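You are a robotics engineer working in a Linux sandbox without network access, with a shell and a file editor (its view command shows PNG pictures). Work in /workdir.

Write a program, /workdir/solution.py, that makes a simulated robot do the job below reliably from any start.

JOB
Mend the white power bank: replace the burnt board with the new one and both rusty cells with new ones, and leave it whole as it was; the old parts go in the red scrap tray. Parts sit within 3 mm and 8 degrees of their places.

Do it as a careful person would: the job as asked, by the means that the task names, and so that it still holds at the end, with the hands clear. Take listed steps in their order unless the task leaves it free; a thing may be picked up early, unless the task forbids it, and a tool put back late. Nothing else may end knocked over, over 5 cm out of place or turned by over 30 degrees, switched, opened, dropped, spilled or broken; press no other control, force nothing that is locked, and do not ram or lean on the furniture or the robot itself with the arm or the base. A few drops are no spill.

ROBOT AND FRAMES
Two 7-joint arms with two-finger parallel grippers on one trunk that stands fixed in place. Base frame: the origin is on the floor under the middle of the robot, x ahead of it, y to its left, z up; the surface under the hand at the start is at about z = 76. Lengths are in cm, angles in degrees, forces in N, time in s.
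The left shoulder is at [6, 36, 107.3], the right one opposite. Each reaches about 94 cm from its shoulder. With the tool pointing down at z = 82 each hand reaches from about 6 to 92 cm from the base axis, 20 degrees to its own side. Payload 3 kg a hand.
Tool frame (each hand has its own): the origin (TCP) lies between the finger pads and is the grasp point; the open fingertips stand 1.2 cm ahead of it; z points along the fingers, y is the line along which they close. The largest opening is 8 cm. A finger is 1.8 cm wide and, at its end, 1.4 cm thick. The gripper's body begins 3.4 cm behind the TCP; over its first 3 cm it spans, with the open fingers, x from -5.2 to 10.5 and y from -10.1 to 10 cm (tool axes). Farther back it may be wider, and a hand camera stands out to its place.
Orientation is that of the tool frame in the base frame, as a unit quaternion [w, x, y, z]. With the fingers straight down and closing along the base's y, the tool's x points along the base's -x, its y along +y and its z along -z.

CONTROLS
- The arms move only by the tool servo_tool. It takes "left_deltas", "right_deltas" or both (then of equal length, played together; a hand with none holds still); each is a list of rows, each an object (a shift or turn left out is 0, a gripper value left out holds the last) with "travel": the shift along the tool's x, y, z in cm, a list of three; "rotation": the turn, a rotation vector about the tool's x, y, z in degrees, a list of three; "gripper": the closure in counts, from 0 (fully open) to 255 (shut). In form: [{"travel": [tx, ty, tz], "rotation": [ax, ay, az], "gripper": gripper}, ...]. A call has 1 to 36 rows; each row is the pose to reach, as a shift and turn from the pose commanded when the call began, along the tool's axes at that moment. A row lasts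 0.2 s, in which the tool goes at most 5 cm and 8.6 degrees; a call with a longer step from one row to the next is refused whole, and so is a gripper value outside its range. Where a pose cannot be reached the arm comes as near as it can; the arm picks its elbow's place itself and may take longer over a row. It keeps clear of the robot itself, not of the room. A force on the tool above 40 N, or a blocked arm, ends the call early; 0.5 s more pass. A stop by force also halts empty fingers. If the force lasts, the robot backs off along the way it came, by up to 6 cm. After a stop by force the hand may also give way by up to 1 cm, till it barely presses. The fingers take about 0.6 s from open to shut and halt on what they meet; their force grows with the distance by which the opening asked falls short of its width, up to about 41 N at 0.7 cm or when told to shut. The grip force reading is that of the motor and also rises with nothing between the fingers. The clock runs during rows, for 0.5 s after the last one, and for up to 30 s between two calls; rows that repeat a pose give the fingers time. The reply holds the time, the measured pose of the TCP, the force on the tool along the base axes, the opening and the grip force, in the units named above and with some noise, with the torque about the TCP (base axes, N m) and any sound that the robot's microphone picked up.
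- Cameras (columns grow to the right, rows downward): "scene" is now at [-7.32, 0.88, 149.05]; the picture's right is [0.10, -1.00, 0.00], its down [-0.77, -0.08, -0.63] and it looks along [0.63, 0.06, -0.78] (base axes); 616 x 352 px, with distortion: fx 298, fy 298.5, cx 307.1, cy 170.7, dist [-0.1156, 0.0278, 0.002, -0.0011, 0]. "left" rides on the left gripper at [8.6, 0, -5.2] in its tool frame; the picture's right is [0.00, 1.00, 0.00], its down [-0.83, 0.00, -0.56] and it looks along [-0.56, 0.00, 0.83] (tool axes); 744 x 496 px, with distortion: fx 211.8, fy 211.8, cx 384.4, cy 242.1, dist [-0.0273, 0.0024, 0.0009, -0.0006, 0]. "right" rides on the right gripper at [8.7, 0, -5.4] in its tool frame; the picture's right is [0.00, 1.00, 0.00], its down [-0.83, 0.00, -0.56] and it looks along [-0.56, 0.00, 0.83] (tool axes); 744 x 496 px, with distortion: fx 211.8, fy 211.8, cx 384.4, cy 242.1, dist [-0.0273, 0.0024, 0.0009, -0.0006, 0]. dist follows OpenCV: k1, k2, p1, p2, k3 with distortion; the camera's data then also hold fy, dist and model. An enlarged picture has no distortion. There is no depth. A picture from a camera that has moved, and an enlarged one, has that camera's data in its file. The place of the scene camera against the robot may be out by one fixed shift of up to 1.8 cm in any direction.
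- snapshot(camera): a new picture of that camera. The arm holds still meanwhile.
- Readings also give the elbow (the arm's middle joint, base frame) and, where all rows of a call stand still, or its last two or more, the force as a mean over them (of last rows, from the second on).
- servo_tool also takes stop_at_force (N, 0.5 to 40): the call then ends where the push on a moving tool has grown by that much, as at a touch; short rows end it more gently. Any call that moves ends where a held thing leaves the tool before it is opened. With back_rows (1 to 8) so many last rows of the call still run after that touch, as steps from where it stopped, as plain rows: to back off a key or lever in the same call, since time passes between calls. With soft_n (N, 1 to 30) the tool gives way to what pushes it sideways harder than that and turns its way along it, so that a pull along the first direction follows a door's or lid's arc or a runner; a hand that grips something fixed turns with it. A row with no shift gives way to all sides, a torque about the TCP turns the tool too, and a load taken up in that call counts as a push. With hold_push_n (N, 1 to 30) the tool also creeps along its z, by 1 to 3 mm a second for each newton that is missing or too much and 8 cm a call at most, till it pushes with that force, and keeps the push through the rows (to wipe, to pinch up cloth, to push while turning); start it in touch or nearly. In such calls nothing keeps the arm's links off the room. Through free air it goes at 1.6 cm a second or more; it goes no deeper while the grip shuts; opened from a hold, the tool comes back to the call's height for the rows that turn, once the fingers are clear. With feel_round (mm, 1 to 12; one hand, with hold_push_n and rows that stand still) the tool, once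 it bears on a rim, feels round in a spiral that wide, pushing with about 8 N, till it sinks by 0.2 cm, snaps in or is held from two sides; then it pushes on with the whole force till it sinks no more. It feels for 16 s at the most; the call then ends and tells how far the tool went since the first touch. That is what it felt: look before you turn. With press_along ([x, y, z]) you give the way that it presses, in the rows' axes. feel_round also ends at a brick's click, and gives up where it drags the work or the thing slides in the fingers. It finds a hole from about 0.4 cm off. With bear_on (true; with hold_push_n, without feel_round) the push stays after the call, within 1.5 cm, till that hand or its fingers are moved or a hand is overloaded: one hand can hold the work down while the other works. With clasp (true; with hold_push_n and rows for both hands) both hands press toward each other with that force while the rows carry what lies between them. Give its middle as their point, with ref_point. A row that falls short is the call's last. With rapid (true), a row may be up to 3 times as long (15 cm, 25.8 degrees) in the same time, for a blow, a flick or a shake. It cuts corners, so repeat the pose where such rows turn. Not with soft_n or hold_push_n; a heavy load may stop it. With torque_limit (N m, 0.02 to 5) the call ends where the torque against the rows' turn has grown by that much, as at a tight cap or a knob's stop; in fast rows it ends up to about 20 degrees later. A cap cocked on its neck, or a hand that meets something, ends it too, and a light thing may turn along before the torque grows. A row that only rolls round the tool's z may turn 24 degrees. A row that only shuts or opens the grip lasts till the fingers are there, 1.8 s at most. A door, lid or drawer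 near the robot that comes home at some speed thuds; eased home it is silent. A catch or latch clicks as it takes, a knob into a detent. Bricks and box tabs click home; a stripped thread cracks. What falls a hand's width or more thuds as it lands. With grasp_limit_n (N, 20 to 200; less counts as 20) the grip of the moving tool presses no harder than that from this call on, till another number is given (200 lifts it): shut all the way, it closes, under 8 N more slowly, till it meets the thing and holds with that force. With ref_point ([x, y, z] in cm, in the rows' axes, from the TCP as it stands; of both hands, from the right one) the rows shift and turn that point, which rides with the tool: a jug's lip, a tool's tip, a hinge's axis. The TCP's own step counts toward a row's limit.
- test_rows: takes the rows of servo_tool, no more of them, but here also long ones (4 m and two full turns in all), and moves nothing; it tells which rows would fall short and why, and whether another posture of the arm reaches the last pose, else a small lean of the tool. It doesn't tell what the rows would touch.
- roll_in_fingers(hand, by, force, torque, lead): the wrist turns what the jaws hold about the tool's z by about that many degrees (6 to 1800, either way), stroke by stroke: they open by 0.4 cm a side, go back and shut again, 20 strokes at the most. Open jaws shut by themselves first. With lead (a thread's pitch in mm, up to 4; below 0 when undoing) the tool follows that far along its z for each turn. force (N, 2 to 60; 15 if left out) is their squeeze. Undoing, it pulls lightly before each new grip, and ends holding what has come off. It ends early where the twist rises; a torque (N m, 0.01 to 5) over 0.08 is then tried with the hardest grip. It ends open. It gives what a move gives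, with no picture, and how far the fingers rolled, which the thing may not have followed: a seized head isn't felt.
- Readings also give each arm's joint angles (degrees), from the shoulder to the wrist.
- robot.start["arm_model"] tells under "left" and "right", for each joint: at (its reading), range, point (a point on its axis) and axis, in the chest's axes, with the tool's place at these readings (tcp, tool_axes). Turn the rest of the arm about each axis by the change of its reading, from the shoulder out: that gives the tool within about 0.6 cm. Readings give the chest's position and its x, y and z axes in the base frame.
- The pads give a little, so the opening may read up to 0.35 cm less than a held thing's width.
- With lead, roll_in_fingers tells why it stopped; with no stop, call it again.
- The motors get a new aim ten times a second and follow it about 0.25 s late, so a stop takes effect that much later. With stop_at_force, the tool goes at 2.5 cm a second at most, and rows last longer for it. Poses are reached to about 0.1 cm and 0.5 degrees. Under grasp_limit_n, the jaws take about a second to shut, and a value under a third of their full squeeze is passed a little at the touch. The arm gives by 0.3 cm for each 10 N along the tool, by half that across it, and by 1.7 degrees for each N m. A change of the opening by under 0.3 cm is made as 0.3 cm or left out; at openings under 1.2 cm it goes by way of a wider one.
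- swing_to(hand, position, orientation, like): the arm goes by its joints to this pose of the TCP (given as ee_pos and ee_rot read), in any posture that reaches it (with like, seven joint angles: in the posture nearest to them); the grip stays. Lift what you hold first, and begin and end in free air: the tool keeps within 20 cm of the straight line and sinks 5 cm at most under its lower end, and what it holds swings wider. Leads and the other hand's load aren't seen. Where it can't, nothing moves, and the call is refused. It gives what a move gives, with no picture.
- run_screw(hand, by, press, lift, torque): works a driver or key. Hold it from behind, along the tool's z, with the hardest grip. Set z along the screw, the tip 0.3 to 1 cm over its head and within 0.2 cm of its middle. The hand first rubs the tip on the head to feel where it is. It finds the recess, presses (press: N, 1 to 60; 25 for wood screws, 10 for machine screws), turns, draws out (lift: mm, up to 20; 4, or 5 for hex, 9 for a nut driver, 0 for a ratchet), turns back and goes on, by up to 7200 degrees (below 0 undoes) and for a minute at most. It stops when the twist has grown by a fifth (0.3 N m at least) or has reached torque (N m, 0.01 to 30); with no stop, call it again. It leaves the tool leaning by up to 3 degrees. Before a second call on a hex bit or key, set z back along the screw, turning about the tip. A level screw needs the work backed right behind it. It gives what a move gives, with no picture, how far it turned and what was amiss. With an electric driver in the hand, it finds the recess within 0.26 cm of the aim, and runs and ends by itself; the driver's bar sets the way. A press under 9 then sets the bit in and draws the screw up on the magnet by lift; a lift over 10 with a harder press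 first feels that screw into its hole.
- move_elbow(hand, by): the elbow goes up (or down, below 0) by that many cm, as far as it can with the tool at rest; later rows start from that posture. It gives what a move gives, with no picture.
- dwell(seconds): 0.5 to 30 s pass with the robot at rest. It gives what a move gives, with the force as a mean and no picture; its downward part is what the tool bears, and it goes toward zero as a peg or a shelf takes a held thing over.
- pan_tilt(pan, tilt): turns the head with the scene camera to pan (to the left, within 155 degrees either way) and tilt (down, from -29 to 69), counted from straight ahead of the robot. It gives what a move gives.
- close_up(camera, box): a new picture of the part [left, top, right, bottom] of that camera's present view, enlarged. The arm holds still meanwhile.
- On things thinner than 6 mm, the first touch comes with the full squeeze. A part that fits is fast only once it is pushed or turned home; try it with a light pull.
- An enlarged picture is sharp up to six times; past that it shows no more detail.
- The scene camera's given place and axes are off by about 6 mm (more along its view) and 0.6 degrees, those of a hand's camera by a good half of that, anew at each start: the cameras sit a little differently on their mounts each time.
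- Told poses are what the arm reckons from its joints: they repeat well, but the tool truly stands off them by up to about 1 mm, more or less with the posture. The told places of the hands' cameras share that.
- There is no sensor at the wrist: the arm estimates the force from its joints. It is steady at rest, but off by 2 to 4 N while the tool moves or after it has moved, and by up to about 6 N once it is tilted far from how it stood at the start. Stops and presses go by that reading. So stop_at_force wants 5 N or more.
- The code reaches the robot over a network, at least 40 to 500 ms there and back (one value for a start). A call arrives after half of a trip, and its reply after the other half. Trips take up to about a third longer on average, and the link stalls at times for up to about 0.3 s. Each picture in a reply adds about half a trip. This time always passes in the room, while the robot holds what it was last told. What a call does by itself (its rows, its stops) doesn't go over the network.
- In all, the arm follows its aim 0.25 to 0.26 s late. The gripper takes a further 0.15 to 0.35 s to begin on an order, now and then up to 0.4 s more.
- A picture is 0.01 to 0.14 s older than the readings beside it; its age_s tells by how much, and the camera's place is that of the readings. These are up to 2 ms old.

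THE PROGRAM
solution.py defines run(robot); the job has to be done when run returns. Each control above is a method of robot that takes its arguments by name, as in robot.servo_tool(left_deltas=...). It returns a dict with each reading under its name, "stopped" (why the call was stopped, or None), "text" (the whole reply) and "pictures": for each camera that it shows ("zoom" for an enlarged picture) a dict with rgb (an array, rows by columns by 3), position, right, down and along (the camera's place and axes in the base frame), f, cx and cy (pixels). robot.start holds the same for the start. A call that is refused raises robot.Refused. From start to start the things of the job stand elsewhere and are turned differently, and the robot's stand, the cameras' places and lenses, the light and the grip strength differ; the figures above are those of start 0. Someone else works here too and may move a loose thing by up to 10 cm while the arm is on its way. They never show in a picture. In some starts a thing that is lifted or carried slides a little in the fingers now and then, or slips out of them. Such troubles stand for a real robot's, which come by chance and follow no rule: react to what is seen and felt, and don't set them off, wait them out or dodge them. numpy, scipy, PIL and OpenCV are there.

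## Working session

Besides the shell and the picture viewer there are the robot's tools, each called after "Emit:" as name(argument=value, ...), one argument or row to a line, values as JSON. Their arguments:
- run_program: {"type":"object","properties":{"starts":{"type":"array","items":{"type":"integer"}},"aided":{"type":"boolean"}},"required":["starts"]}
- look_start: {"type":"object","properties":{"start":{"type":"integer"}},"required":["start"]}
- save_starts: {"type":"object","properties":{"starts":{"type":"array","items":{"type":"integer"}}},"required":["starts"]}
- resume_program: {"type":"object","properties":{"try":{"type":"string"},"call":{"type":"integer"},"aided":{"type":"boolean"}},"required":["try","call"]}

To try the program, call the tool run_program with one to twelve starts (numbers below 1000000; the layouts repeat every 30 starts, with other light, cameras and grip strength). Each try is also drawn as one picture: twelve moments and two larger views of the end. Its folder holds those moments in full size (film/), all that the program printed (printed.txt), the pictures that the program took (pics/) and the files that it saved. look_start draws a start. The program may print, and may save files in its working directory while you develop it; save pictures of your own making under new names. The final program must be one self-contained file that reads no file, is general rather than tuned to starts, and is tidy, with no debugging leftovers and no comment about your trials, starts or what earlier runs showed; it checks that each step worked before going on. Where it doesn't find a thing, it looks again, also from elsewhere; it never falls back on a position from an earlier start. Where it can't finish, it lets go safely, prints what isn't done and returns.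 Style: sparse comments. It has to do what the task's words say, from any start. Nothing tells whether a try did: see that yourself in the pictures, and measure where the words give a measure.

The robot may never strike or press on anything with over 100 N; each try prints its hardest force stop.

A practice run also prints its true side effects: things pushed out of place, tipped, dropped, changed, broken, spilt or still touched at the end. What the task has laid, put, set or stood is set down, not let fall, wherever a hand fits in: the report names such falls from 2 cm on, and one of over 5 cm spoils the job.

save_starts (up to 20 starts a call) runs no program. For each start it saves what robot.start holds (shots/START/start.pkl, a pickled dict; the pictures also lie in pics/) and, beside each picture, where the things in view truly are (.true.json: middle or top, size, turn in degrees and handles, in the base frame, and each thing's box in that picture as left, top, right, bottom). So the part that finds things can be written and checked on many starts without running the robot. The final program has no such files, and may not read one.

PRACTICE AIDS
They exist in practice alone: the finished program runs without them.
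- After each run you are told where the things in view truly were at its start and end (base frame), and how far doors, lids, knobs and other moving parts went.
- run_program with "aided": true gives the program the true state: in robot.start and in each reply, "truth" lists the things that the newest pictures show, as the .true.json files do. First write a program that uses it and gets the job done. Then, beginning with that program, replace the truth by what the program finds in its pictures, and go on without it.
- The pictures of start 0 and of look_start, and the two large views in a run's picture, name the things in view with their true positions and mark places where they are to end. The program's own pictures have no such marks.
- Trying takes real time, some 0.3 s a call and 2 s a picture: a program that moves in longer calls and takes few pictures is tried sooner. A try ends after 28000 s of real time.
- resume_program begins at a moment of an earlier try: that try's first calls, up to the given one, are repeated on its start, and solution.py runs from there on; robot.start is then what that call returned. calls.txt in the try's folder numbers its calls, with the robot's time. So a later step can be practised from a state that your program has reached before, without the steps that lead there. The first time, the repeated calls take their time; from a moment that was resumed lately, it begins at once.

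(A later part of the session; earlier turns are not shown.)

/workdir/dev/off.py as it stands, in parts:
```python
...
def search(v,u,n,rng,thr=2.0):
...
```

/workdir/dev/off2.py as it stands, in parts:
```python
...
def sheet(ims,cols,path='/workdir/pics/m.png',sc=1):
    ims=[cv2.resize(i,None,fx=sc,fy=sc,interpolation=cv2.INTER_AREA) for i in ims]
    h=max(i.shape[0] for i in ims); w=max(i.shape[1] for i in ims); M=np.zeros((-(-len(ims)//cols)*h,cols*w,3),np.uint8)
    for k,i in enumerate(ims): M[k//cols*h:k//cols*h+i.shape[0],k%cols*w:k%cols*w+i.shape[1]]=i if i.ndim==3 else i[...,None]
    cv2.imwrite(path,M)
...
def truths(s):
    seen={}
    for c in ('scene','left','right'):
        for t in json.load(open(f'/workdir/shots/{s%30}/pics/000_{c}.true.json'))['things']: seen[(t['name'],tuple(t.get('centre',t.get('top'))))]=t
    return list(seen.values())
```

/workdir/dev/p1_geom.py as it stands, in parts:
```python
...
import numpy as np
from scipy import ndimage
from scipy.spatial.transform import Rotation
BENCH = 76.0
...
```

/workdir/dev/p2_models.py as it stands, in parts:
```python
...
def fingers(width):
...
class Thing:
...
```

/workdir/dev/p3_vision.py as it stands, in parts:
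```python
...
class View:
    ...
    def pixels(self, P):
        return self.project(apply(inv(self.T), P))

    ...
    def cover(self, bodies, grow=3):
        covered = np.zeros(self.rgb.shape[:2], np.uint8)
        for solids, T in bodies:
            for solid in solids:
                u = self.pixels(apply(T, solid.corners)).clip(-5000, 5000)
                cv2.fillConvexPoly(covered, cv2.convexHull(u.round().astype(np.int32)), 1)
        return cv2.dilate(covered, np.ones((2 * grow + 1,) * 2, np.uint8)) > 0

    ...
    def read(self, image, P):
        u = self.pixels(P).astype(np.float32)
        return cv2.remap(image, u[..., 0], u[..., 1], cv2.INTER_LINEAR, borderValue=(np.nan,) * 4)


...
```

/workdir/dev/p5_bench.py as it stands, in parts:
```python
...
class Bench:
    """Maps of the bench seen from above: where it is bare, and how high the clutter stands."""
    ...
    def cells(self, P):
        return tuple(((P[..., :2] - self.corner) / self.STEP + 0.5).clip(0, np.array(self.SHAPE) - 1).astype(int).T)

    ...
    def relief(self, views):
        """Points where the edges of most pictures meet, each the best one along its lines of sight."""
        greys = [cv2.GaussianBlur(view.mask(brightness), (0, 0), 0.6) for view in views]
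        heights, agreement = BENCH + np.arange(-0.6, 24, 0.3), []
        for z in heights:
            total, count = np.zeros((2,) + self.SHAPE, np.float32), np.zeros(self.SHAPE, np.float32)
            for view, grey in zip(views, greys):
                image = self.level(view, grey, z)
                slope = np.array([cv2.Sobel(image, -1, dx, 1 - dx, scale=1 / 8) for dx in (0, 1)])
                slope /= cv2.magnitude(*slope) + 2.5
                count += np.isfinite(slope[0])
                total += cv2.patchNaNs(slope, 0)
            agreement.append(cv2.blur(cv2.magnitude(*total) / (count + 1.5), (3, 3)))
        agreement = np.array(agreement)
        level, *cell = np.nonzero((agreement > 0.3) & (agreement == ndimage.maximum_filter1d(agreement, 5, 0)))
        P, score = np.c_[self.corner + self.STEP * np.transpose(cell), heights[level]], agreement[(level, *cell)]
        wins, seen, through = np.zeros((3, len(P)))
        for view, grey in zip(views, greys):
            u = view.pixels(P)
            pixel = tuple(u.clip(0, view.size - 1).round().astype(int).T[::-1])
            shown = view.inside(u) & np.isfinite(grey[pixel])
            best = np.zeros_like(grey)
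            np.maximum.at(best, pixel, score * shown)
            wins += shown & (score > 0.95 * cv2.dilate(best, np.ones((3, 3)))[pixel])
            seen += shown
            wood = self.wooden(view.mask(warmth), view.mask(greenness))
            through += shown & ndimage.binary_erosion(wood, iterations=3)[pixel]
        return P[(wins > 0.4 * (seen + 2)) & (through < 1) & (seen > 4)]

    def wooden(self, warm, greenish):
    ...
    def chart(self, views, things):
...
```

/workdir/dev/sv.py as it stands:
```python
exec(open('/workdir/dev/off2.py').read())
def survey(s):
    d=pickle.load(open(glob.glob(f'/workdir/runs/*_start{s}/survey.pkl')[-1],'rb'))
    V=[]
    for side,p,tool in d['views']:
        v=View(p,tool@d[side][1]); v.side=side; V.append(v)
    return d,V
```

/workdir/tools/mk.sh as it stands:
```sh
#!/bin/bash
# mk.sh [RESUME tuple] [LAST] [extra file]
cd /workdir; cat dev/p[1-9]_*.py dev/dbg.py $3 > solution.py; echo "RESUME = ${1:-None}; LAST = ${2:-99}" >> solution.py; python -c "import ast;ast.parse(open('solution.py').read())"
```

```bash
cd /workdir && cut -c1-200 runs/016_start0/log.txt | head -30; cat > dev/off3.py <<'E'
import sys,json,glob,pickle,time,os
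exec(open('/workdir/dev/off2.py').read())
KINDS={n:k for n,k in list(globals().items()) if isinstance(k,Kind)}
def sol(n): return KINDS[n].solids if isinstance(n,str) else fingers(n)
def unpack(p):
    return View({**p,'rgb':cv2.imdecode(p['jpg'],1)},p['T'],[(sol(n),t) for n,t in p['blockers']])
def rundir(r): return glob.glob(f'/workdir/runs/{r}')[0] if '_' in r else sorted(glob.glob(f'/workdir/runs/*_start{r}'))[-1]
def loadsurvey(r,k=1):
    V,corner,th=pickle.load(open(f'{rundir(r)}/survey{k}.pkl','rb'))
    return [unpack(p) for p in V],Bench(corner+Bench.STEP*np.array(Bench.SHAPE)/2),[Thing(n,KINDS[k],T,s) for n,k,T,s in th]
def loadfit(r,k):
    V,name,T,centre,spread,bl,axes,T1=pickle.load(open(f'{rundir(r)}/fit{k:03d}.pkl','rb'))
    return [unpack(p) for p in V],KINDS[name].solids,T,centre,spread,[(sol(n),t) for n,t in bl],axes,T1
def showmap(b,things=()):
    H=np.maximum(b.clutter,BENCH-1)
    im=cv2.applyColorMap(((H-BENCH+1)*15).clip(0,255).astype(np.uint8),cv2.COLORMAP_TURBO)
    im[b.bare&(H<BENCH)]=(60,80,100)
    for t in things: im[b.cells(t.points)]=255
    return im
E
cat > /tmp/c.py <<'E'
exec(open('/workdir/dev/off3.py').read())
V,b,th=loadsurvey('0'); t=time.time(); b.chart(V,th); print(time.time()-t,V[0].f,V[0].size,b.tint)
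ims=[]
for v in V[0:12:3]:
    im=v.rgb[:,:,::-1].copy(); im[v.cover(v.blockers)]//=2; ims.append(im)
sheet(ims+[cv2.resize(showmap(b,th),None,fx=1.86,fy=1.86,interpolation=0)],2,sc=0.9)
E
python /tmp/c.py
```

```text
[0 0s] STEP 0 find the parts  (real 0s)
[6 6s]   camera True [ 0.13 -0.15  0.01  0.05 -0.14 -0.1 ]
[12 17s]   camera True [-0.15 -0.49 -0.95 -0.   -0.    0.16]
[12 17s]     find BANK 1.28 (array([55.49,  5.62, 78.05]), 'h90 l0')
[38 59s]     find BANK 1.25 (array([55.14,  5.96, 78.05]), 'h-90 l0')
[38 59s]     find TRAY 1.26 (array([54.81, 24.19, 77.25]), 'h90 l0')
[38 59s]     find CELL 1.29 (array([42.91, -9.4 , 79.27]), 'h-154 l2')
[38 59s]     find CELL 1.24 (array([43.5,  3.9, 79.2]), 'h-10 l0')
[38 59s]     find BOARD 1.17 (array([ 63.05, -18.54,  77.71]), 'h-84 l2')
[40 75s]     fit001 BANK v1 sp0.50 share 0.97 d [-0.05 -0.24 -0.03  0.04 -0.01 -0.37] at [54.91  6.01 75.97] h-90.0 l0.0
[40 75s] STEP 1 take the shell off  (real 143s)
[40 75s]   plan shell left None None
[40 75s]   plan shell left None None
[40 75s] Traceback (most recent call last):
  File "solution.py", line 1342, in g
    try: f()
         ~^^
  File "solution.py", line 1229, in <lambda>
    ('take the shell off', lambda: self.park(self.shell)),
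                                   ~~~~~~~~~^^^^^^^^^^^^
  File "solution.py", line 1173, in park
    self.persist(thing, lambda: self.take(thing, self.spots) and self.lay(thing, self.spots))
    ~~~~~~~~~~~~^^^^^^^^^^^^^^^^^^^^^^^^^^^^^^^^^^^^^^^^^^^^^^^^^^^^^^^^^^^^^^^^^^^^^^^^^^^^^
  File "solution.py", line 1166, in persist
    if attempt():
       ~~~~~~~^^
  File "solution.py", line 1173, in <lambda>
    self.persist(thing, lambda: self.take(thing, self.spots) and self.lay(thing, self.spots))
                                ~~~~~~~~~^^^^^^^^^^^^^^^^^^^
  File "solution.py", line 1080, in take
5.673539161682129 267.1 [744 500] [0.311 0.029]
```

View /workdir/pics/m.png

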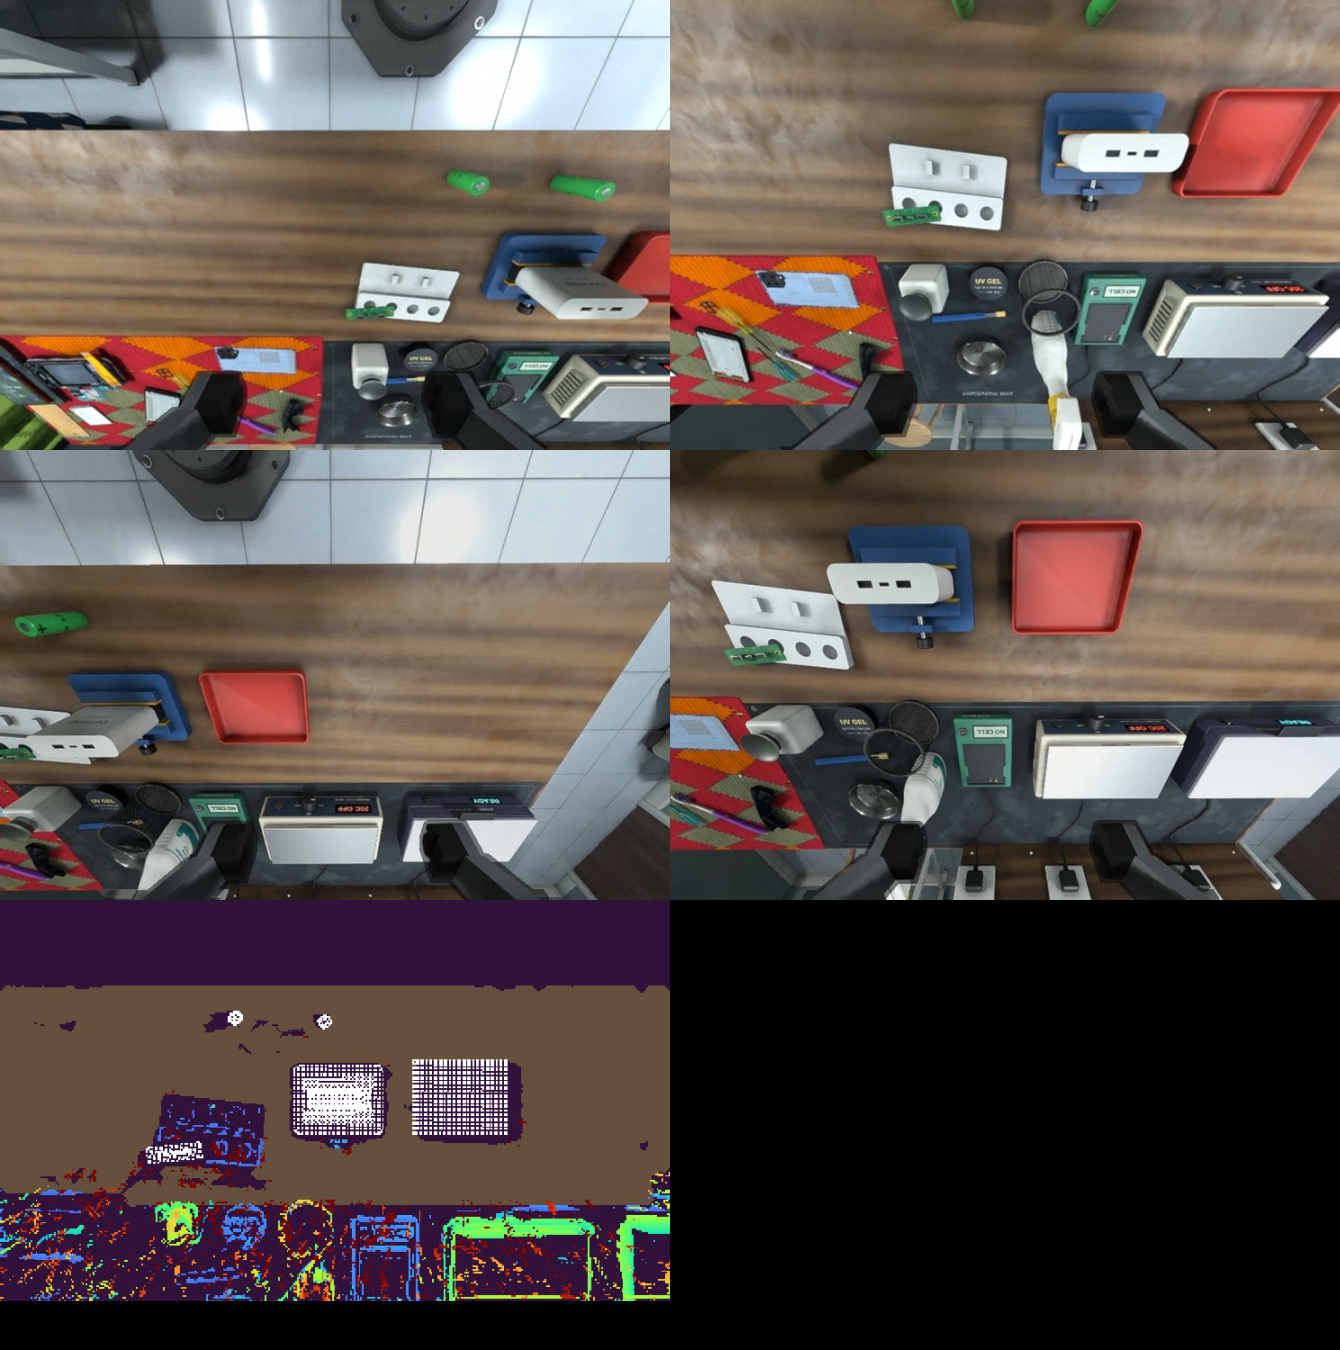

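```bash
cd /workdir && python - <<'E'
p='/workdir/dev/p5_bench.py'; s=open(p).read()
s=s.replace("BENCH + np.arange(-0.6, 24, 0.3), []","BENCH + np.arange(-0.6, 16, 0.3), []")
s=s.replace("(count + 1.5), (3, 3))","(count + PAR[0]), (3, 3))").replace("(agreement > 0.3)","(agreement > PAR[1])")
s=s.replace("""        return P[(wins > 0.4 * (seen + 2)) & (through < 1) & (seen > 4)]
""","""        P = P[(wins > PAR[2] * (seen + 2)) & (through < 1) & (seen > 4)]
        return P[cKDTree(P).query_ball_point(P, 1.0, return_length=True) > PAR[3]]
""")
open(p,'w').write(s)
E
sed -i 's/^from scipy import ndimage/from scipy import ndimage\nfrom scipy.spatial import cKDTree/' dev/p1_geom.py
cat > /tmp/c.py <<'E'
exec(open('/workdir/dev/off3.py').read())
V,b,th=loadsurvey('0'); ims=[]
for PAR in ((3,.3,.4,0),(3,.3,.4,6),(3,.3,.5,4),(3,.35,.4,4),(5,.27,.4,6),(5,.3,.35,6)):
    b.chart(V,th); ims.append(cv2.resize(showmap(b,th)[80:,40:],None,fx=2,fy=2,interpolation=0))
sheet(ims,2)
E
python /tmp/c.py
```

```text
(no output)
```

View /workdir/pics/m.png

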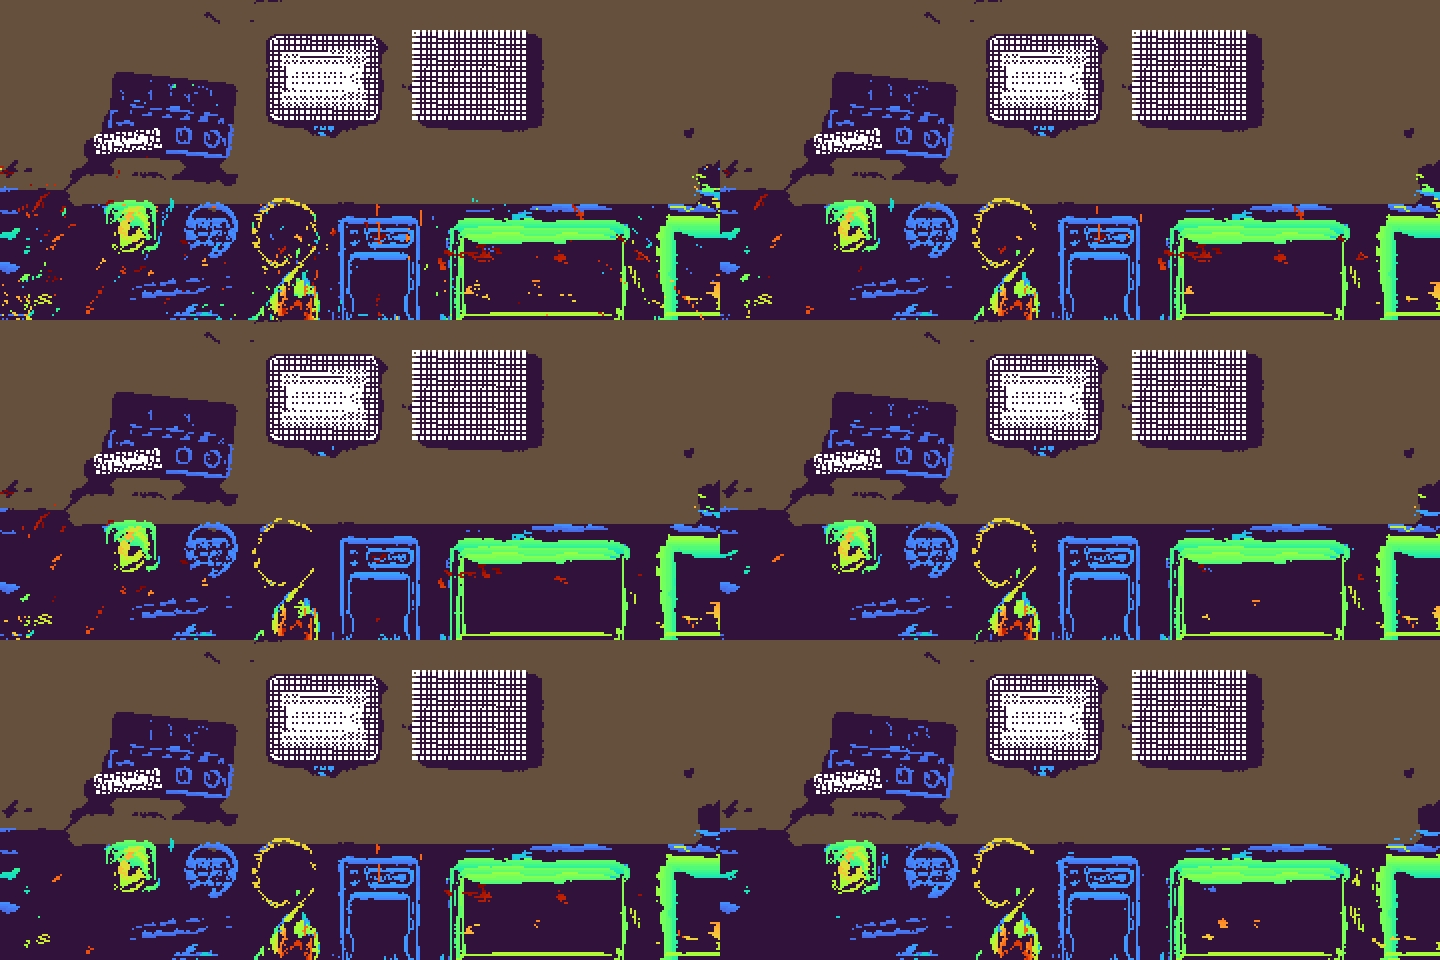

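```bash
cd /workdir && sed -i 's/PAR\[0\]/5/; s/PAR\[1\]/0.3/; s/PAR\[2\]/0.35/; s/PAR\[3\]/6/' dev/p5_bench.py && tools/mk.sh && cat > tools/lg.sh <<'E'
#!/bin/bash
# lg.sh start [from step] [to step]
d=$(ls -d /workdir/runs/*_start$1 | tail -1)
awk -v a=${2:-0} -v b=${3:-99} '/STEP/{for(i=1;i<=NF;i++)if($i=="STEP")k=$(i+1)} k>=a&&k<=b' $d/log.txt | grep -v '^ *[~^]*$' | sed 's/  */ /g; s/\[ /[/g; s/array//g; s/0\.\([0-9]\)/.\1/g' | cut -c1-${W:-210}
E
chmod +x tools/lg.sh
```

```text
(no output)
```

Emit:
run_program(
  starts=[0],
  aided=true,
)

```text
start 0: the program ran to its end; ended at 645 s after 340 calls; force stops 0; side effects: none; picture: runs/017_start0/film.png
truly, at the start (base frame, cm): green cell middle [43.5, 3.8, 79.2], turned 163.0 degrees; green cell middle [43.0, -9.4, 79.2], turned -148.0 degrees; new board middle [63.1, -18.5, 78.0], turned 95.0 degrees; white outer shell middle [55.0, 6.0, 83.5], turned -90.0 degrees; burnt board middle [55.0, 6.0, 86.4], turned -90.0 degrees; scrap top [55.0, 24.5, 76.4], turned -90.0 degrees; alcohol dish middle [74.0, -18.0, 84.4], slid to -0.0 (shut 0.0, open 0.7); alcohol dispenser middle [74.0, -18.0, 79.7], turned 90.0 degrees; warming plate dial middle [73.0, 30.8, 79.1], turned to -90.0 degrees (shut -90.0, open 90.0); new parts stand middle [59.8, -13.0, 76.7], turned -96.0 degrees; warming plate key middle [73.6, 25.2, 79.3], slid to -0.0 (shut 0.0, open 0.2); red scrap tray middle [55.0, 24.5, 77.2], turned -90.0 degrees; glue tin lid middle [74.0, -8.0, 77.7], turned 90.0 degrees; tin of ultraviolet glue middle [74.0, -8.0, 77.0], turned 90.0 degrees; warming plate middle [80.3, 33.0, 79.7], turned -90.0 degrees; tool pot middle [74.5, 1.2, 80.9], turned 90.0 degrees
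truly, at the end (base frame, cm): green cell middle [55.0, 4.9, 82.0], turned -156.0 degrees; green cell middle [55.0, 7.0, 82.0], turned -90.0 degrees; green cell middle [55.0, 9.1, 82.0], turned -126.0 degrees; green cell middle [55.0, 2.8, 82.0], turned -90.0 degrees; orange cell spacer middle [50.9, 46.0, 76.7], turned -60.0 degrees; new board middle [63.1, -18.5, 78.0], turned 95.0 degrees; white outer shell middle [48.9, -26.0, 79.8], turned -90.0 degrees; burnt board middle [56.4, 25.5, 77.0], turned -90.0 degrees; rusty cell middle [53.3, 25.0, 77.3], turned 15.0 degrees; rusty cell middle [54.3, 19.8, 77.3], turned -91.0 degrees; scrap top [55.0, 24.3, 76.4], turned -90.0 degrees; blue bench vice middle [55.9, 6.0, 78.0], turned -90.0 degrees; tool pot middle [74.5, 1.2, 80.9], turned 90.0 degrees; new parts stand middle [59.8, -13.0, 76.7], turned -96.0 degrees; red scrap tray middle [55.0, 24.3, 77.2], turned -90.0 degrees; cell charger key middle [75.2, 9.7, 78.6], slid to -0.0 (shut 0.0, open 0.2)
truly, parts that move: alcohol dish slides from 0 (shut) to 7 (open) mm: -0 at the start, -0 to -0 on the way, -0 at the end; warming plate dial turns from -90 (shut) to 90 (open) degrees: -90 at the start, -90 to -90 on the way, -90 at the end; warming plate key slides from 0 (shut) to 2 (open) mm: -0 at the start, -0 to -0 on the way, -0 at the end; screen cleaner spray trigger turns from 0 (shut) to 20 (open) degrees: -0 at the start, -0 to -0 on the way, -0 at the end; ultraviolet lamp box key slides from 0 (shut) to 2 (open) mm: -0 at the start, -0 to -0 on the way, -0 at the end; cell charger key slides from 0 (shut) to 2 (open) mm: -0 at the start, -0 to -0 on the way, -0 at the end; ultraviolet box lid turns from 0 (shut) to 100 (open) degrees: -0 at the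 start, -0 to -0 on the way, -0 at the end
EXC Trouble('there is no way to take the spacer')
```

```bash
cd /workdir; tools/lg.sh 0 1 | head -90
```

```text
[40 72s] STEP 1 take the shell off (real 123s)
[43 76s] plan shell right (([-0. , -6.6, 0. , 0. ]), 2.85) [54.91 6.01 86.17 -.02 -.04 89.99]
[46 83s] fit002 SHELL v1 sp.20 share .97 d [-.01 -.09 .01 -.01 .11 -.02] at [55.01 5.99 79.58] h9.0 l.1
[48 86s] fit003 SHELL v2 sp.20 share .81 d [0. .03 0. .24 -.04 .05] at [54.97 5.99 79.58] h9.0 l.2
[49 90s] settled [-.01 .02 .01 .08 -.08 .1 ]
[50 90s] fit004 SHELL v1 sp.06 share .92 d [-.03 -.01 -0. -.11 .11 -.05] at [55. 5.97 79.58] h9.0 l.2
[52 97s] servo_tool {} STOP: None ['heard: pop'] [54.96, 5.99, 94.69] F [-.4, -.7, -1.5] w 2.85
[52 97s] picked shell w 2.85 hold [.03 0. 0. 0. .19 0. ]
[53 97s] fit005 SHELL v1 sp.05 share .94 d [-.01 -.01 -.01 -.05 0. -.05] at [54.98 5.96 88.1 ] h89.9 l.2
[53 97s] fit006 SHELL v1 sp.40 share .94 d [-.01 -.01 -.01 -.05 0. -.05] at [54.98 5.96 88.1 ] h89.9 l.2
[53 97s] hold True [.02 -.01 -.01 -.05 .19 -.05] w 2.85
[54 97s] choose (([48.92, -25.97, 82.59, .19, -.05, 89.95]), 'lean 0')
[56 102s] fit007 SHELL v1 sp.05 share .92 d [-0. -0. -0. 0. .01 .05] at [48.89 -26.03 87.94] h89.9 l.2
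[56 102s] fit008 SHELL v1 sp.40 share .92 d [-0. -0. -0. 0. .01 .05] at [48.89 -26.03 87.94] h89.9 l.2
[56 102s] hold True [.02 -.01 -.01 -.05 .2 -.01] w 2.85
[59 113s] servo_tool {'stop_at_force': 6} STOP: stopped in row 11 (right hand): the force on the tool changed by as much as was asked; the commanded pose now lies on the row's line, as far along as the tool got
[59 113s] lower short -.05 [-.01 -.04 .05 .03 .12 .08]
[61 117s] STEP 2 scrap the burnt board (real 197s)
[64 121s] plan burnt board left (([-0. , -1.6, 0. , 0. ]), .24) [54.91 6.01 87.35 -.02 -.04 -9.01]
[67 128s] fit009 BOARD v1 sp.20 share .83 d [.06 .04 -.02 .02 .11 .04] at [54.95 5.96 85.73] h-9.0 l.1
[69 131s] fit010 BOARD v2 sp.20 share .70 d [-.01 .02 -.05 .12 -.32 .11] at [54.98 5.96 85.68] h-89.9 l.3
[71 137s] settled [-.01 -.02 .07 .08 -.08 .14]
[72 137s] fit011 BOARD v1 sp.06 share .67 d [.01 0. .02 .31 .06 -.3 ] at [54.98 5.96 85.71] h-9.2 l.3
[74 142s] picked burnt board w .23 hold [-0. 0. -.1 0. .15 0. ]
[75 142s] fit012 BOARD v1 sp.05 share .69 d [.02 .01 -.01 .04 .03 -.02] at [54.95 5.99 87.16] h-89.9 l.2
[75 142s] fit013 BOARD v1 sp.40 share .69 d [.02 .01 -.02 .05 .05 -.01] at [54.95 5.99 87.17] h-9.0 l.2
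[75 142s] hold True [.01 .01 -.11 .04 .17 -.02] w .23
[76 142s] choose (([56.47, 25.7 , 77.89, -.17, -.04, -9.46]), 'lean 0')
[78 146s] fit014 BOARD v1 sp.05 share .70 d [.01 0. -.01 .06 .05 -.04] at [56.46 25.75 87.29] h-9.5 l.2
[78 146s] fit015 BOARD v1 sp.40 share .68 d [-.03 -.02 .27 -.03 5.31 .17] at [56.44 25.84 87.02] h-9.7 l5.4
[78 146s] hold True [.02 .01 -.12 .1 .22 -.06] w .23
[81 157s] servo_tool {'stop_at_force': 6} STOP: stopped in row 10 (left hand): the force on the tool changed by as much as was asked; the commanded pose now lies on the row's line, as far along as the tool got 
[81 157s] lower short -.03 [.02 -.05 .03 .1 .06 .15]
[83 161s] STEP 3 take the spacer off (real 264s)
[85 161s] plan spacer left (([-0. , -1.35, 0. , 0. ]), 2.3) [54.91 6.01 86.22 -.02 -.04 -9.01]
[89 168s] fit016 SPACER v1 sp.20 share .88 d [-.02 .07 .07 -.01 .03 .05] at [54.98 6.03 84.94] h-9.0 l.0
[91 170s] fit017 SPACER v2 sp.20 share .90 d [-0. -0. -.04 -0. .2 .01] at [54.98 6.04 84.9 ] h-9.0 l.2
[94 179s] settled [.02 -.02 .07 .16 0. .05]
[95 179s] fit018 SPACER v1 sp.06 share .89 d [.02 -.01 -.07 -.03 .06 -0. ] at [54.97 6.01 84.83] h-9.0 l.1
[97 184s] picked spacer w 2.3 hold [-.04 0. -0. 0. .06 0. ]
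[98 184s] fit019 SPACER v1 sp.05 share .89 d [-.01 0. -0. .03 -.08 -.05] at [55.02 6.02 86.39] h-89.9 l.1
[98 184s] fit020 SPACER v1 sp.40 share .91 d [-.01 0. -0. .03 -.08 -.04] at [55.02 6.02 86.39] h-9.0 l.1
[98 184s] hold True [-.05 0. -0. .03 -.01 -.05] w 2.3
[99 184s] choose (([5.9 , 46.05, 77.35, .03, -.02, -6.05]), 'lean 0')
[101 188s] fit021 SPACER v1 sp.05 share .86 d [-.01 0. .01 -.01 -.04 -.04] at [5.81 45.99 86.1 ] h-59.8 l.2
[101 188s] fit022 SPACER v1 sp.40 share .85 d [-.01 0. .01 -.01 -.06 -.04] at [5.82 45.99 86.09] h-59.8 l.2
[101 188s] hold True [-.06 0. 0. .02 -.05 -.09] w 2.3
[104 199s] servo_tool {'stop_at_force': 6} STOP: stopped in row 10 (left hand): the force on the tool changed by as much as was asked; the commanded pose now lies on the row's line, as far along as the tool got
[104 199s] lower short -.04 [.03 -.02 .04 -.24 -.03 -.19]
[106 203s] STEP 4 find the rusty cells (real 334s)
[109 208s] STEP 5 scrap the first rusty cell (real 341s)
[111 208s] plan rusty cell left (([-0. , -5.9, 30. , 0. ]), 1.75) [54.92 9.16 84.67 29.98 -.05 -90. ]
[114 216s] fit023 CELL v1 sp.20 share .94 d [.02 .06 -.02 -.01 0. -.02] at [54.98 9.14 78.75] h-9.0 l.0
[116 219s] fit024 CELL v2 sp.20 share .94 d [-0. -0. -.04 -.01 .05 .29] at [54.98 9.15 78.7 ] h-89.7 l.0
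[119 227s] settled [-.03 -0. -.02 -.05 -.08 .24]
[120 227s] fit025 CELL v1 sp.06 share .88 d [-.03 .01 .04 .04 .11 0. ] at [54.99 9.18 78.74] h-89.7 l.1
[122 232s] picked rusty cell w 1.73 hold [.06 0. 0. 0. .11 0. ]
[124 234s] fit026 CELL v1 sp.05 share .88 d [-.01 -0. -.01 -.2 -.04 -.26] at [55.06 9.21 86.17] h-89.4 l.3
[124 234s] fit027 CELL v1 sp.40 share .89 d [-.01 -0. -0. -.2 -.03 -.26] at [55.06 9.2 86.17] h-89.4 l.3
[124 234s] hold True [.05 -0. -0. -.2 .07 -.26] w 1.73
[125 234s] choose (([52.5 , 27.96, 8.17, -29.16, -7.36, -75.75]), 'lean 60')
[127 239s] fit028 CELL v1 sp.05 share .79 d [.01 0. -0. .02 -.22 .03] at [53.79 23.08 89.09] h-74.8 l6.0
[127 239s] fit029 CELL v1 sp.40 share .78 d [.01 0. -0. .02 -.25 .03] at [53.79 23.08 89.09] h-74.8 l6.0
[127 239s] hold True [.06 0. -.01 -.18 -.15 -.23] w 1.73
[130 251s] lower short -.17 [.03 .01 .18 .14 -.45 -.23]
[132 256s] STEP 6 scrap the second rusty cell (real 418s)
[134 256s] plan rusty cell left (([-0. , -5.9, -30. , 0. ]), 1.75) [54.91 4.96 84.67 -3.02 -.03 -9.02]
[138 262s] fit030 CELL v1 sp.20 share .94 d [.08 .04 -.01 -.12 .01 -0. ] at [54.95 4.89 78.76] h-9.0 l.1
[140 265s] fit031 CELL v2 sp.20 share .90 d [.07 .01 -.04 -.02 -.22 -.09] at [54.96 4.81 78.72] h-9.1 l.2
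[146 280s] settled [-.02 -.01 -.01 -.05 .16 -.09]
[147 280s] fit032 CELL v1 sp.06 share .00 d [0. 0. 0. 0. 0. 0.] at [54.97 4.83 78.72] h-9.1 l.0
[147 280s] LOST rusty cell in pick line 1038
[174 322s] find SHELL .96 (([48.81, -25.59, 8.11]), 'h90 l3')
[174 322s] find SPACER 1.06 (([7.68, -36.06, 76.81]), 'h-91 l4')
[177 333s] plan rusty cell left (([-0. , -5.9, -30. , 0. ]), 1.75) [54.97 4.83 84.62 -30. .05 -9.1 ]
[180 340s] fit033 CELL v1 sp.20 share .95 d [-.11 -.06 .07 -.06 .01 -.09] at [54.91 4.94 78.79] h-9.2 l.1
[182 343s] fit034 CELL v2 sp.20 share .51 d [.04 -0. -.02 -.1 -.17 -.15] at [54.9 4.89 78.77] h-9.3 l.2
[188 357s] settled [-.01 .03 -.06 -.12 .08 .2 ]
[189 357s] fit035 CELL v1 sp.06 share .00 d [0. 0. 0. 0. 0. 0.] at [54.91 4.91 78.77] h-9.3 l.0
[189 357s] LOST rusty cell in pick line 1038
[215 398s] find SHELL .97 (([48.82, -25.45, 8.06]), 'h-90 l1')
[215 398s] find SPACER 1.06 (([7.72, -36.47, 76.78]), 'h89 l2')
[218 410s] plan rusty cell left (([-0. , -5.9, -30. , 0. ]), 1.75) [54.91 4.91 84.67 -30. .18 -9.34]
[221 418s] fit036 CELL v1 sp.20 share .94 d [.01 .03 -.02 -.05 .05 -.12] at [54.94 4.9 78.75] h-9.5 l.1
[223 421s] fit037 CELL v2 sp.20 share .66 d [.04 0. -.03 -.06 -.17 -.11] at [54.93 4.85 78.73] h-9.6 l.2
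[225 427s] settled [.02 -.02 -.01 -.04 -.16 -.22]
[226 427s] fit038 CELL v1 sp.06 share .00 d [0. 0. 0. 0. 0. 0.] at [54.95 4.86 78.73] h-9.6 l.0
[226 427s] LOST rusty cell in pick line 1038
[252 468s] find SHELL .98 (([48.8 , -25.6 , 79.98]), 'h-90 l1')
[252 468s] find SPACER 1.05 (([7.73, -36.3 , 76.79]), 'h90 l1')
```

```bash
cd /workdir && cat > tools/lg.py <<'E'
import sys,re,glob
r=sys.argv[1]; d=glob.glob(f'/workdir/runs/{r}')[0] if '_' in r else sorted(glob.glob(f'/workdir/runs/*_start{r}'))[-1]
a,b=(int(sys.argv[2]),int(sys.argv[3])) if len(sys.argv)>3 else (0,99)
level=int(sys.argv[4]) if len(sys.argv)>4 else 1
k=0
for l in open(d+'/log.txt'):
    m=re.search(r'STEP (\d+)',l)
    if m: k=int(m[1])
    if not a<=k<=b or re.match(r'^ *[~^]*$',l): continue
    m=re.search(r'share (\S+)',l)
    if level<2 and m and float(m[1])>0.6: continue
    if level<2 and ('settled' in l or 'force on the tool changed by as much' in l): continue
    if level<1 and (' hold True' in l or 'choose (' in l or 'picked' in l or ' find ' in l and k==0 or 'camera True' in l): continue
    l=re.sub(r'stopped in (row \d+) \(\w+ hand\): the force on the tool changed by as much as was asked;.*?tool got',r'touch \1',l)
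    l=re.sub(r' +',' ',l).replace('[ ','[').replace(' ]',']').replace('array','').replace('servo_tool ','')
    l=re.sub(r'(?<![\d.])0\.(\d)',r'.\1',l); l=re.sub(r'-?(?<![\d.])0\.(?!\d)','0',l); l=re.sub(r'^\[(\d+) \d+s\]',r'\1',l)
    print(l.rstrip()[:260])
E
rm tools/lg.sh; python tools/lg.py 0 6 99 2 | tail -n +29 | head -75
```

```text
262 settled [-.01 -.01 -.14 -.03 -.13 -.09]
263 fit041 CELL v1 sp.06 share .87 d [-.02 .03 .03 -.03 .02 -.01] at [54.98 4.93 78.76] h89.3 l.0
265 picked rusty cell w 1.73 hold [.03 0 .12 0 .15 0]
267 fit042 CELL v1 sp.05 share .84 d [0 0 0 -.22 -.09 -.17] at [54.94 4.87 86.26] h89.5 l.4
267 fit043 CELL v1 sp.40 share .85 d [0 0 0 -.22 -.09 -.17] at [54.94 4.87 86.25] h89.5 l.4
267 hold True [.03 0 .12 -.22 .06 -.17] w 1.73
268 choose (([52.34, 19.75, 80.26, -.54, -40.06, -.69]), 'lean 60')
270 fit044 CELL v1 sp.05 share .82 d [-.01 0 .01 .03 -.04 .03] at [57.31 19.72 89.31] h-.3 l59.8
270 fit045 CELL v1 sp.40 share .84 d [-.01 0 .01 .03 -.04 .03] at [57.31 19.72 89.31] h-.3 l59.8
270 hold True [.02 0 .13 -.19 .02 -.14] w 1.73
273 lower short -.18 [.25 .11 .02 -.27 -.37 .06]
275 STEP 7 put in the first new cell (real 746s)
277 plan new cell right (([0 , -5.7, 0 , 0]), 1.75) [42.93 -9.46 81.72 .9 .44 68.39]
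281 fit046 CELL v1 sp.40 share .96 d [.02 -.03 -.01 -.87 .7 .01] at [42.94 -9.42 76.01] h68.4 l.1
283 fit047 CELL v2 sp.40 share .81 d [.02 0 -.07 .04 .05 .45] at [42.94 -9.4 75.94] h68.8 l.1
289 settled [-.03 -.01 -.08 .16 -.03 -.06]
290 fit048 CELL v1 sp.06 share .96 d [.04 -.01 .04 -.13 -.19 -.02] at [42.97 -9.35 75.98] h68.8 l.2
292 picked new cell w 1.75 hold [-.01 0 .04 0 -.16 0]
293 choose (([54.92, 9.16, 84.51, -.18, -.04, 89.99]), 'lean 0')
296 fit049 CELL v1 sp.05 share .81 d [0 0 -.01 -.11 -.02 0] at [54.76 9.13 86.26] h90.0 l.1
296 fit050 CELL v1 sp.40 share .85 d [.01 0 -.01 -.11 -.04 0] at [54.76 9.13 86.26] h90.0 l.1
296 hold True [0 0 .03 -.11 -.18 0] w 1.75
299 fit051 CELL v1 sp.05 share .71 d [.01 0 0 -.03 .04 0] at [54.78 9.21 81.1] h90.0 l.1
299 fit052 CELL v1 sp.40 share .74 d [.13 0 -.06 -.01 .74 0] at [54.79 9.02 81.16] h90.0 l.7
299 hold True [.01 0 .03 -.14 -.14 0] w 1.75
299 fit053 BANK v1 sp.10 share .87 d [.06 .08 0 .02 .02 -.01] at [55. 5.95 75.97] h-90.0 l.1
302 fit054 CELL v1 sp.05 share .70 d [.01 0 0 -.02 .09 0] at [54.81 9.14 80.79] h90.0 l.2
302 fit055 CELL v1 sp.40 share .71 d [.26 -.01 -.12 -.06 1.89 0] at [54.81 8.71 80.92] h90.0 l2.0
302 hold True [.02 0 .03 -.16 -.05 0] w 1.75
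302 fit056 BANK v1 sp.10 share .85 d [-.01 0 -.01 .02 -.01 -.02] at [55. 5.95 75.96] h-90.0 l.1
307 settled [.04 -.03 .04 .01 -.14 -.21]
309 {'stop_at_force': 6} STOP: touch row 21 [] [54.99, 9.16, 84.48] F [-2.5, .1, -.5] w 1.75
309 lower short -.01 [-.04 -.01 .01 .01 -.14 -.21]
312 fit057 CELL v1 sp.10 share .88 d [-.05 -.04 .04 -.07 .14 .11] at [55.04 9.1 78.79] h90.3 l.2
312 STEP 8 put in the second new cell (real 835s)
314 plan new cell right (([0 , -5.7, 0 , 0]), 1.75) [43.51 3.93 81.71 .84 .25 52.05]
317 fit058 CELL v1 sp.40 share .95 d [-.18 -.14 -.02 -.8 .53 -.99] at [43.5 3.74 75.99] h51.1 l.1
319 fit059 CELL v2 sp.40 share .80 d [.02 -.01 -.05 -.18 -.11 -1.78] at [43.53 3.75 75.94] h49.3 l.3
320 settled [-.01 -.01 .03 0 0 .25]
321 fit060 CELL v1 sp.06 share .94 d [.03 -.02 .01 -.1 -.12 -.04] at [43.55 3.77 75.95] h49.2 l.2
323 picked new cell w 1.75 hold [-.01 0 -.04 0 -.12 0]
324 choose (([54.98, 4.89, 84.43, -.13, -.08, 89.96]), 'lean 0')
327 fit061 CELL v1 sp.05 share .89 d [-.01 0 0 -.01 -.05 0] at [55.02 4.84 86.14] h89.7 l.3
327 fit062 CELL v1 sp.40 share .90 d [-.01 0 0 -.01 -.05 0] at [55.02 4.85 86.13] h89.7 l.3
327 hold True [-.02 0 -.04 -.01 -.17 0] w 1.75
330 fit063 CELL v1 sp.05 share .67 d [.01 0 0 -.04 .14 0] at [55.02 4.86 80.94] h89.7 l.3
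330 fit064 CELL v1 sp.40 share .67 d [.06 0 -.02 -.03 .51 0] at [55.02 4.78 80.96] h89.7 l.5
330 hold True [-.01 0 -.04 -.05 -.02 0] w 1.75
330 fit065 BANK v1 sp.10 share .86 d [0 .02 -.01 .02 -.04 -.02] at [55.01 5.95 75.95] h-90.1 l.1
333 fit066 CELL v1 sp.05 share .64 d [.01 0 0 .02 .02 0] at [55.03 4.87 80.62] h89.7 l.3
333 fit067 CELL v1 sp.40 share .62 d [.06 0 -.03 -.02 .28 -.01] at [55.02 4.8 80.65] h89.7 l.4
333 hold True [-.01 0 -.04 -.03 0 -.01] w 1.75
333 fit068 BANK v1 sp.10 share .85 d [-.02 .01 -.01 .02 -.03 .01] at [55.02 5.97 75.95] h-90.1 l.1
335 settled [.01 .01 0 .02 -.07 -.06]
337 {'stop_at_force': 6} STOP: touch row 19 [] [54.98, 4.94, 84.42] F [-1.5, .1, -.3] w 1.75
337 lower short .01 [-.02 .02 -.02 .02 -.07 -.06]
340 fit069 CELL v1 sp.10 share .86 d [-.02 -.01 .02 .33 -.13 .06] at [54.99 4.93 78.78] h90.1 l.2
340 STEP 9 put the spacer back (real 902s)
340 plan spacer right None None
340 plan spacer right None None
340 Traceback (most recent call last):
 File "solution.py", line 1344, in g
 try: f()
 File "solution.py", line 1239, in <lambda>
 ('put the spacer back', lambda: self.mount(self.spacer, SPACER_SEAT, .4)),
 File "solution.py", line 1182, in mount
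 self.persist(thing, lambda: self.take(thing, lambda thing: self.seats(thing, z, x), True)
 and self.seat(thing, z, x, base, entry))
 File "solution.py", line 1168, in persist
 if attempt():
 File "solution.py", line 1182, in <lambda>
 self.persist(thing, lambda: self.take(thing, lambda thing: self.seats(thing, z, x), True)
 File "solution.py", line 1082, in take
 raise Trouble(f'there is no way to take the {thing.name}')
<run_path>.Trouble: there is no way to take the spacer
```

```bash
cd /workdir && cat > /tmp/c.py <<'E'
exec(open('/workdir/dev/sv.py').read())
ims=[]
for s in (18,24,29):
    d,V=survey(s); c=[t for t in truths(s) if t['name']=='green cell' and t['tilt']>80][0]; print(c)
    for v in V[:12:2]:
        u=v.pixels(np.array(c['centre'])).astype(int); im=cv2.copyMakeBorder(v.rgb[:,:,::-1],200,200,200,200,0)
        u=(u+200).clip(55,np.array(im.shape[1::-1])-55)
        ims.append(cv2.resize(im[u[1]-55:u[1]+55,u[0]-55:u[0]+55],(240,240),interpolation=cv2.INTER_CUBIC))
for k in (23,28,44,32,53,14): ims.append(cv2.resize(cv2.imread(f'runs/017_start0/fit{k:03d}.jpg'),(240,161),interpolation=cv2.INTER_AREA))
sheet(ims,6)
E
python /tmp/c.py
```

```text
{'name': 'green cell', 'centre': [42.2, -11.7, 76.9], 'size': [1.8, 1.8, 6.5], 'yaw': 92.0, 'tilt': 90, 'foot_top_z': [75.8, 78.0], 'box': [417, -25, 437, -18]}
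{'name': 'green cell', 'centre': [35.2, -19.9, 76.9], 'size': [1.8, 1.8, 6.5], 'yaw': 90.0, 'tilt': 90, 'foot_top_z': [75.6, 78.2], 'box': [384, 7, 402, 80]}
{'name': 'green cell', 'centre': [54.6, 1.2, 76.9], 'size': [1.8, 1.8, 6.5], 'yaw': -149.0, 'tilt': 90, 'foot_top_z': [75.6, 78.2], 'box': [467, 71, 523, 115]}
```

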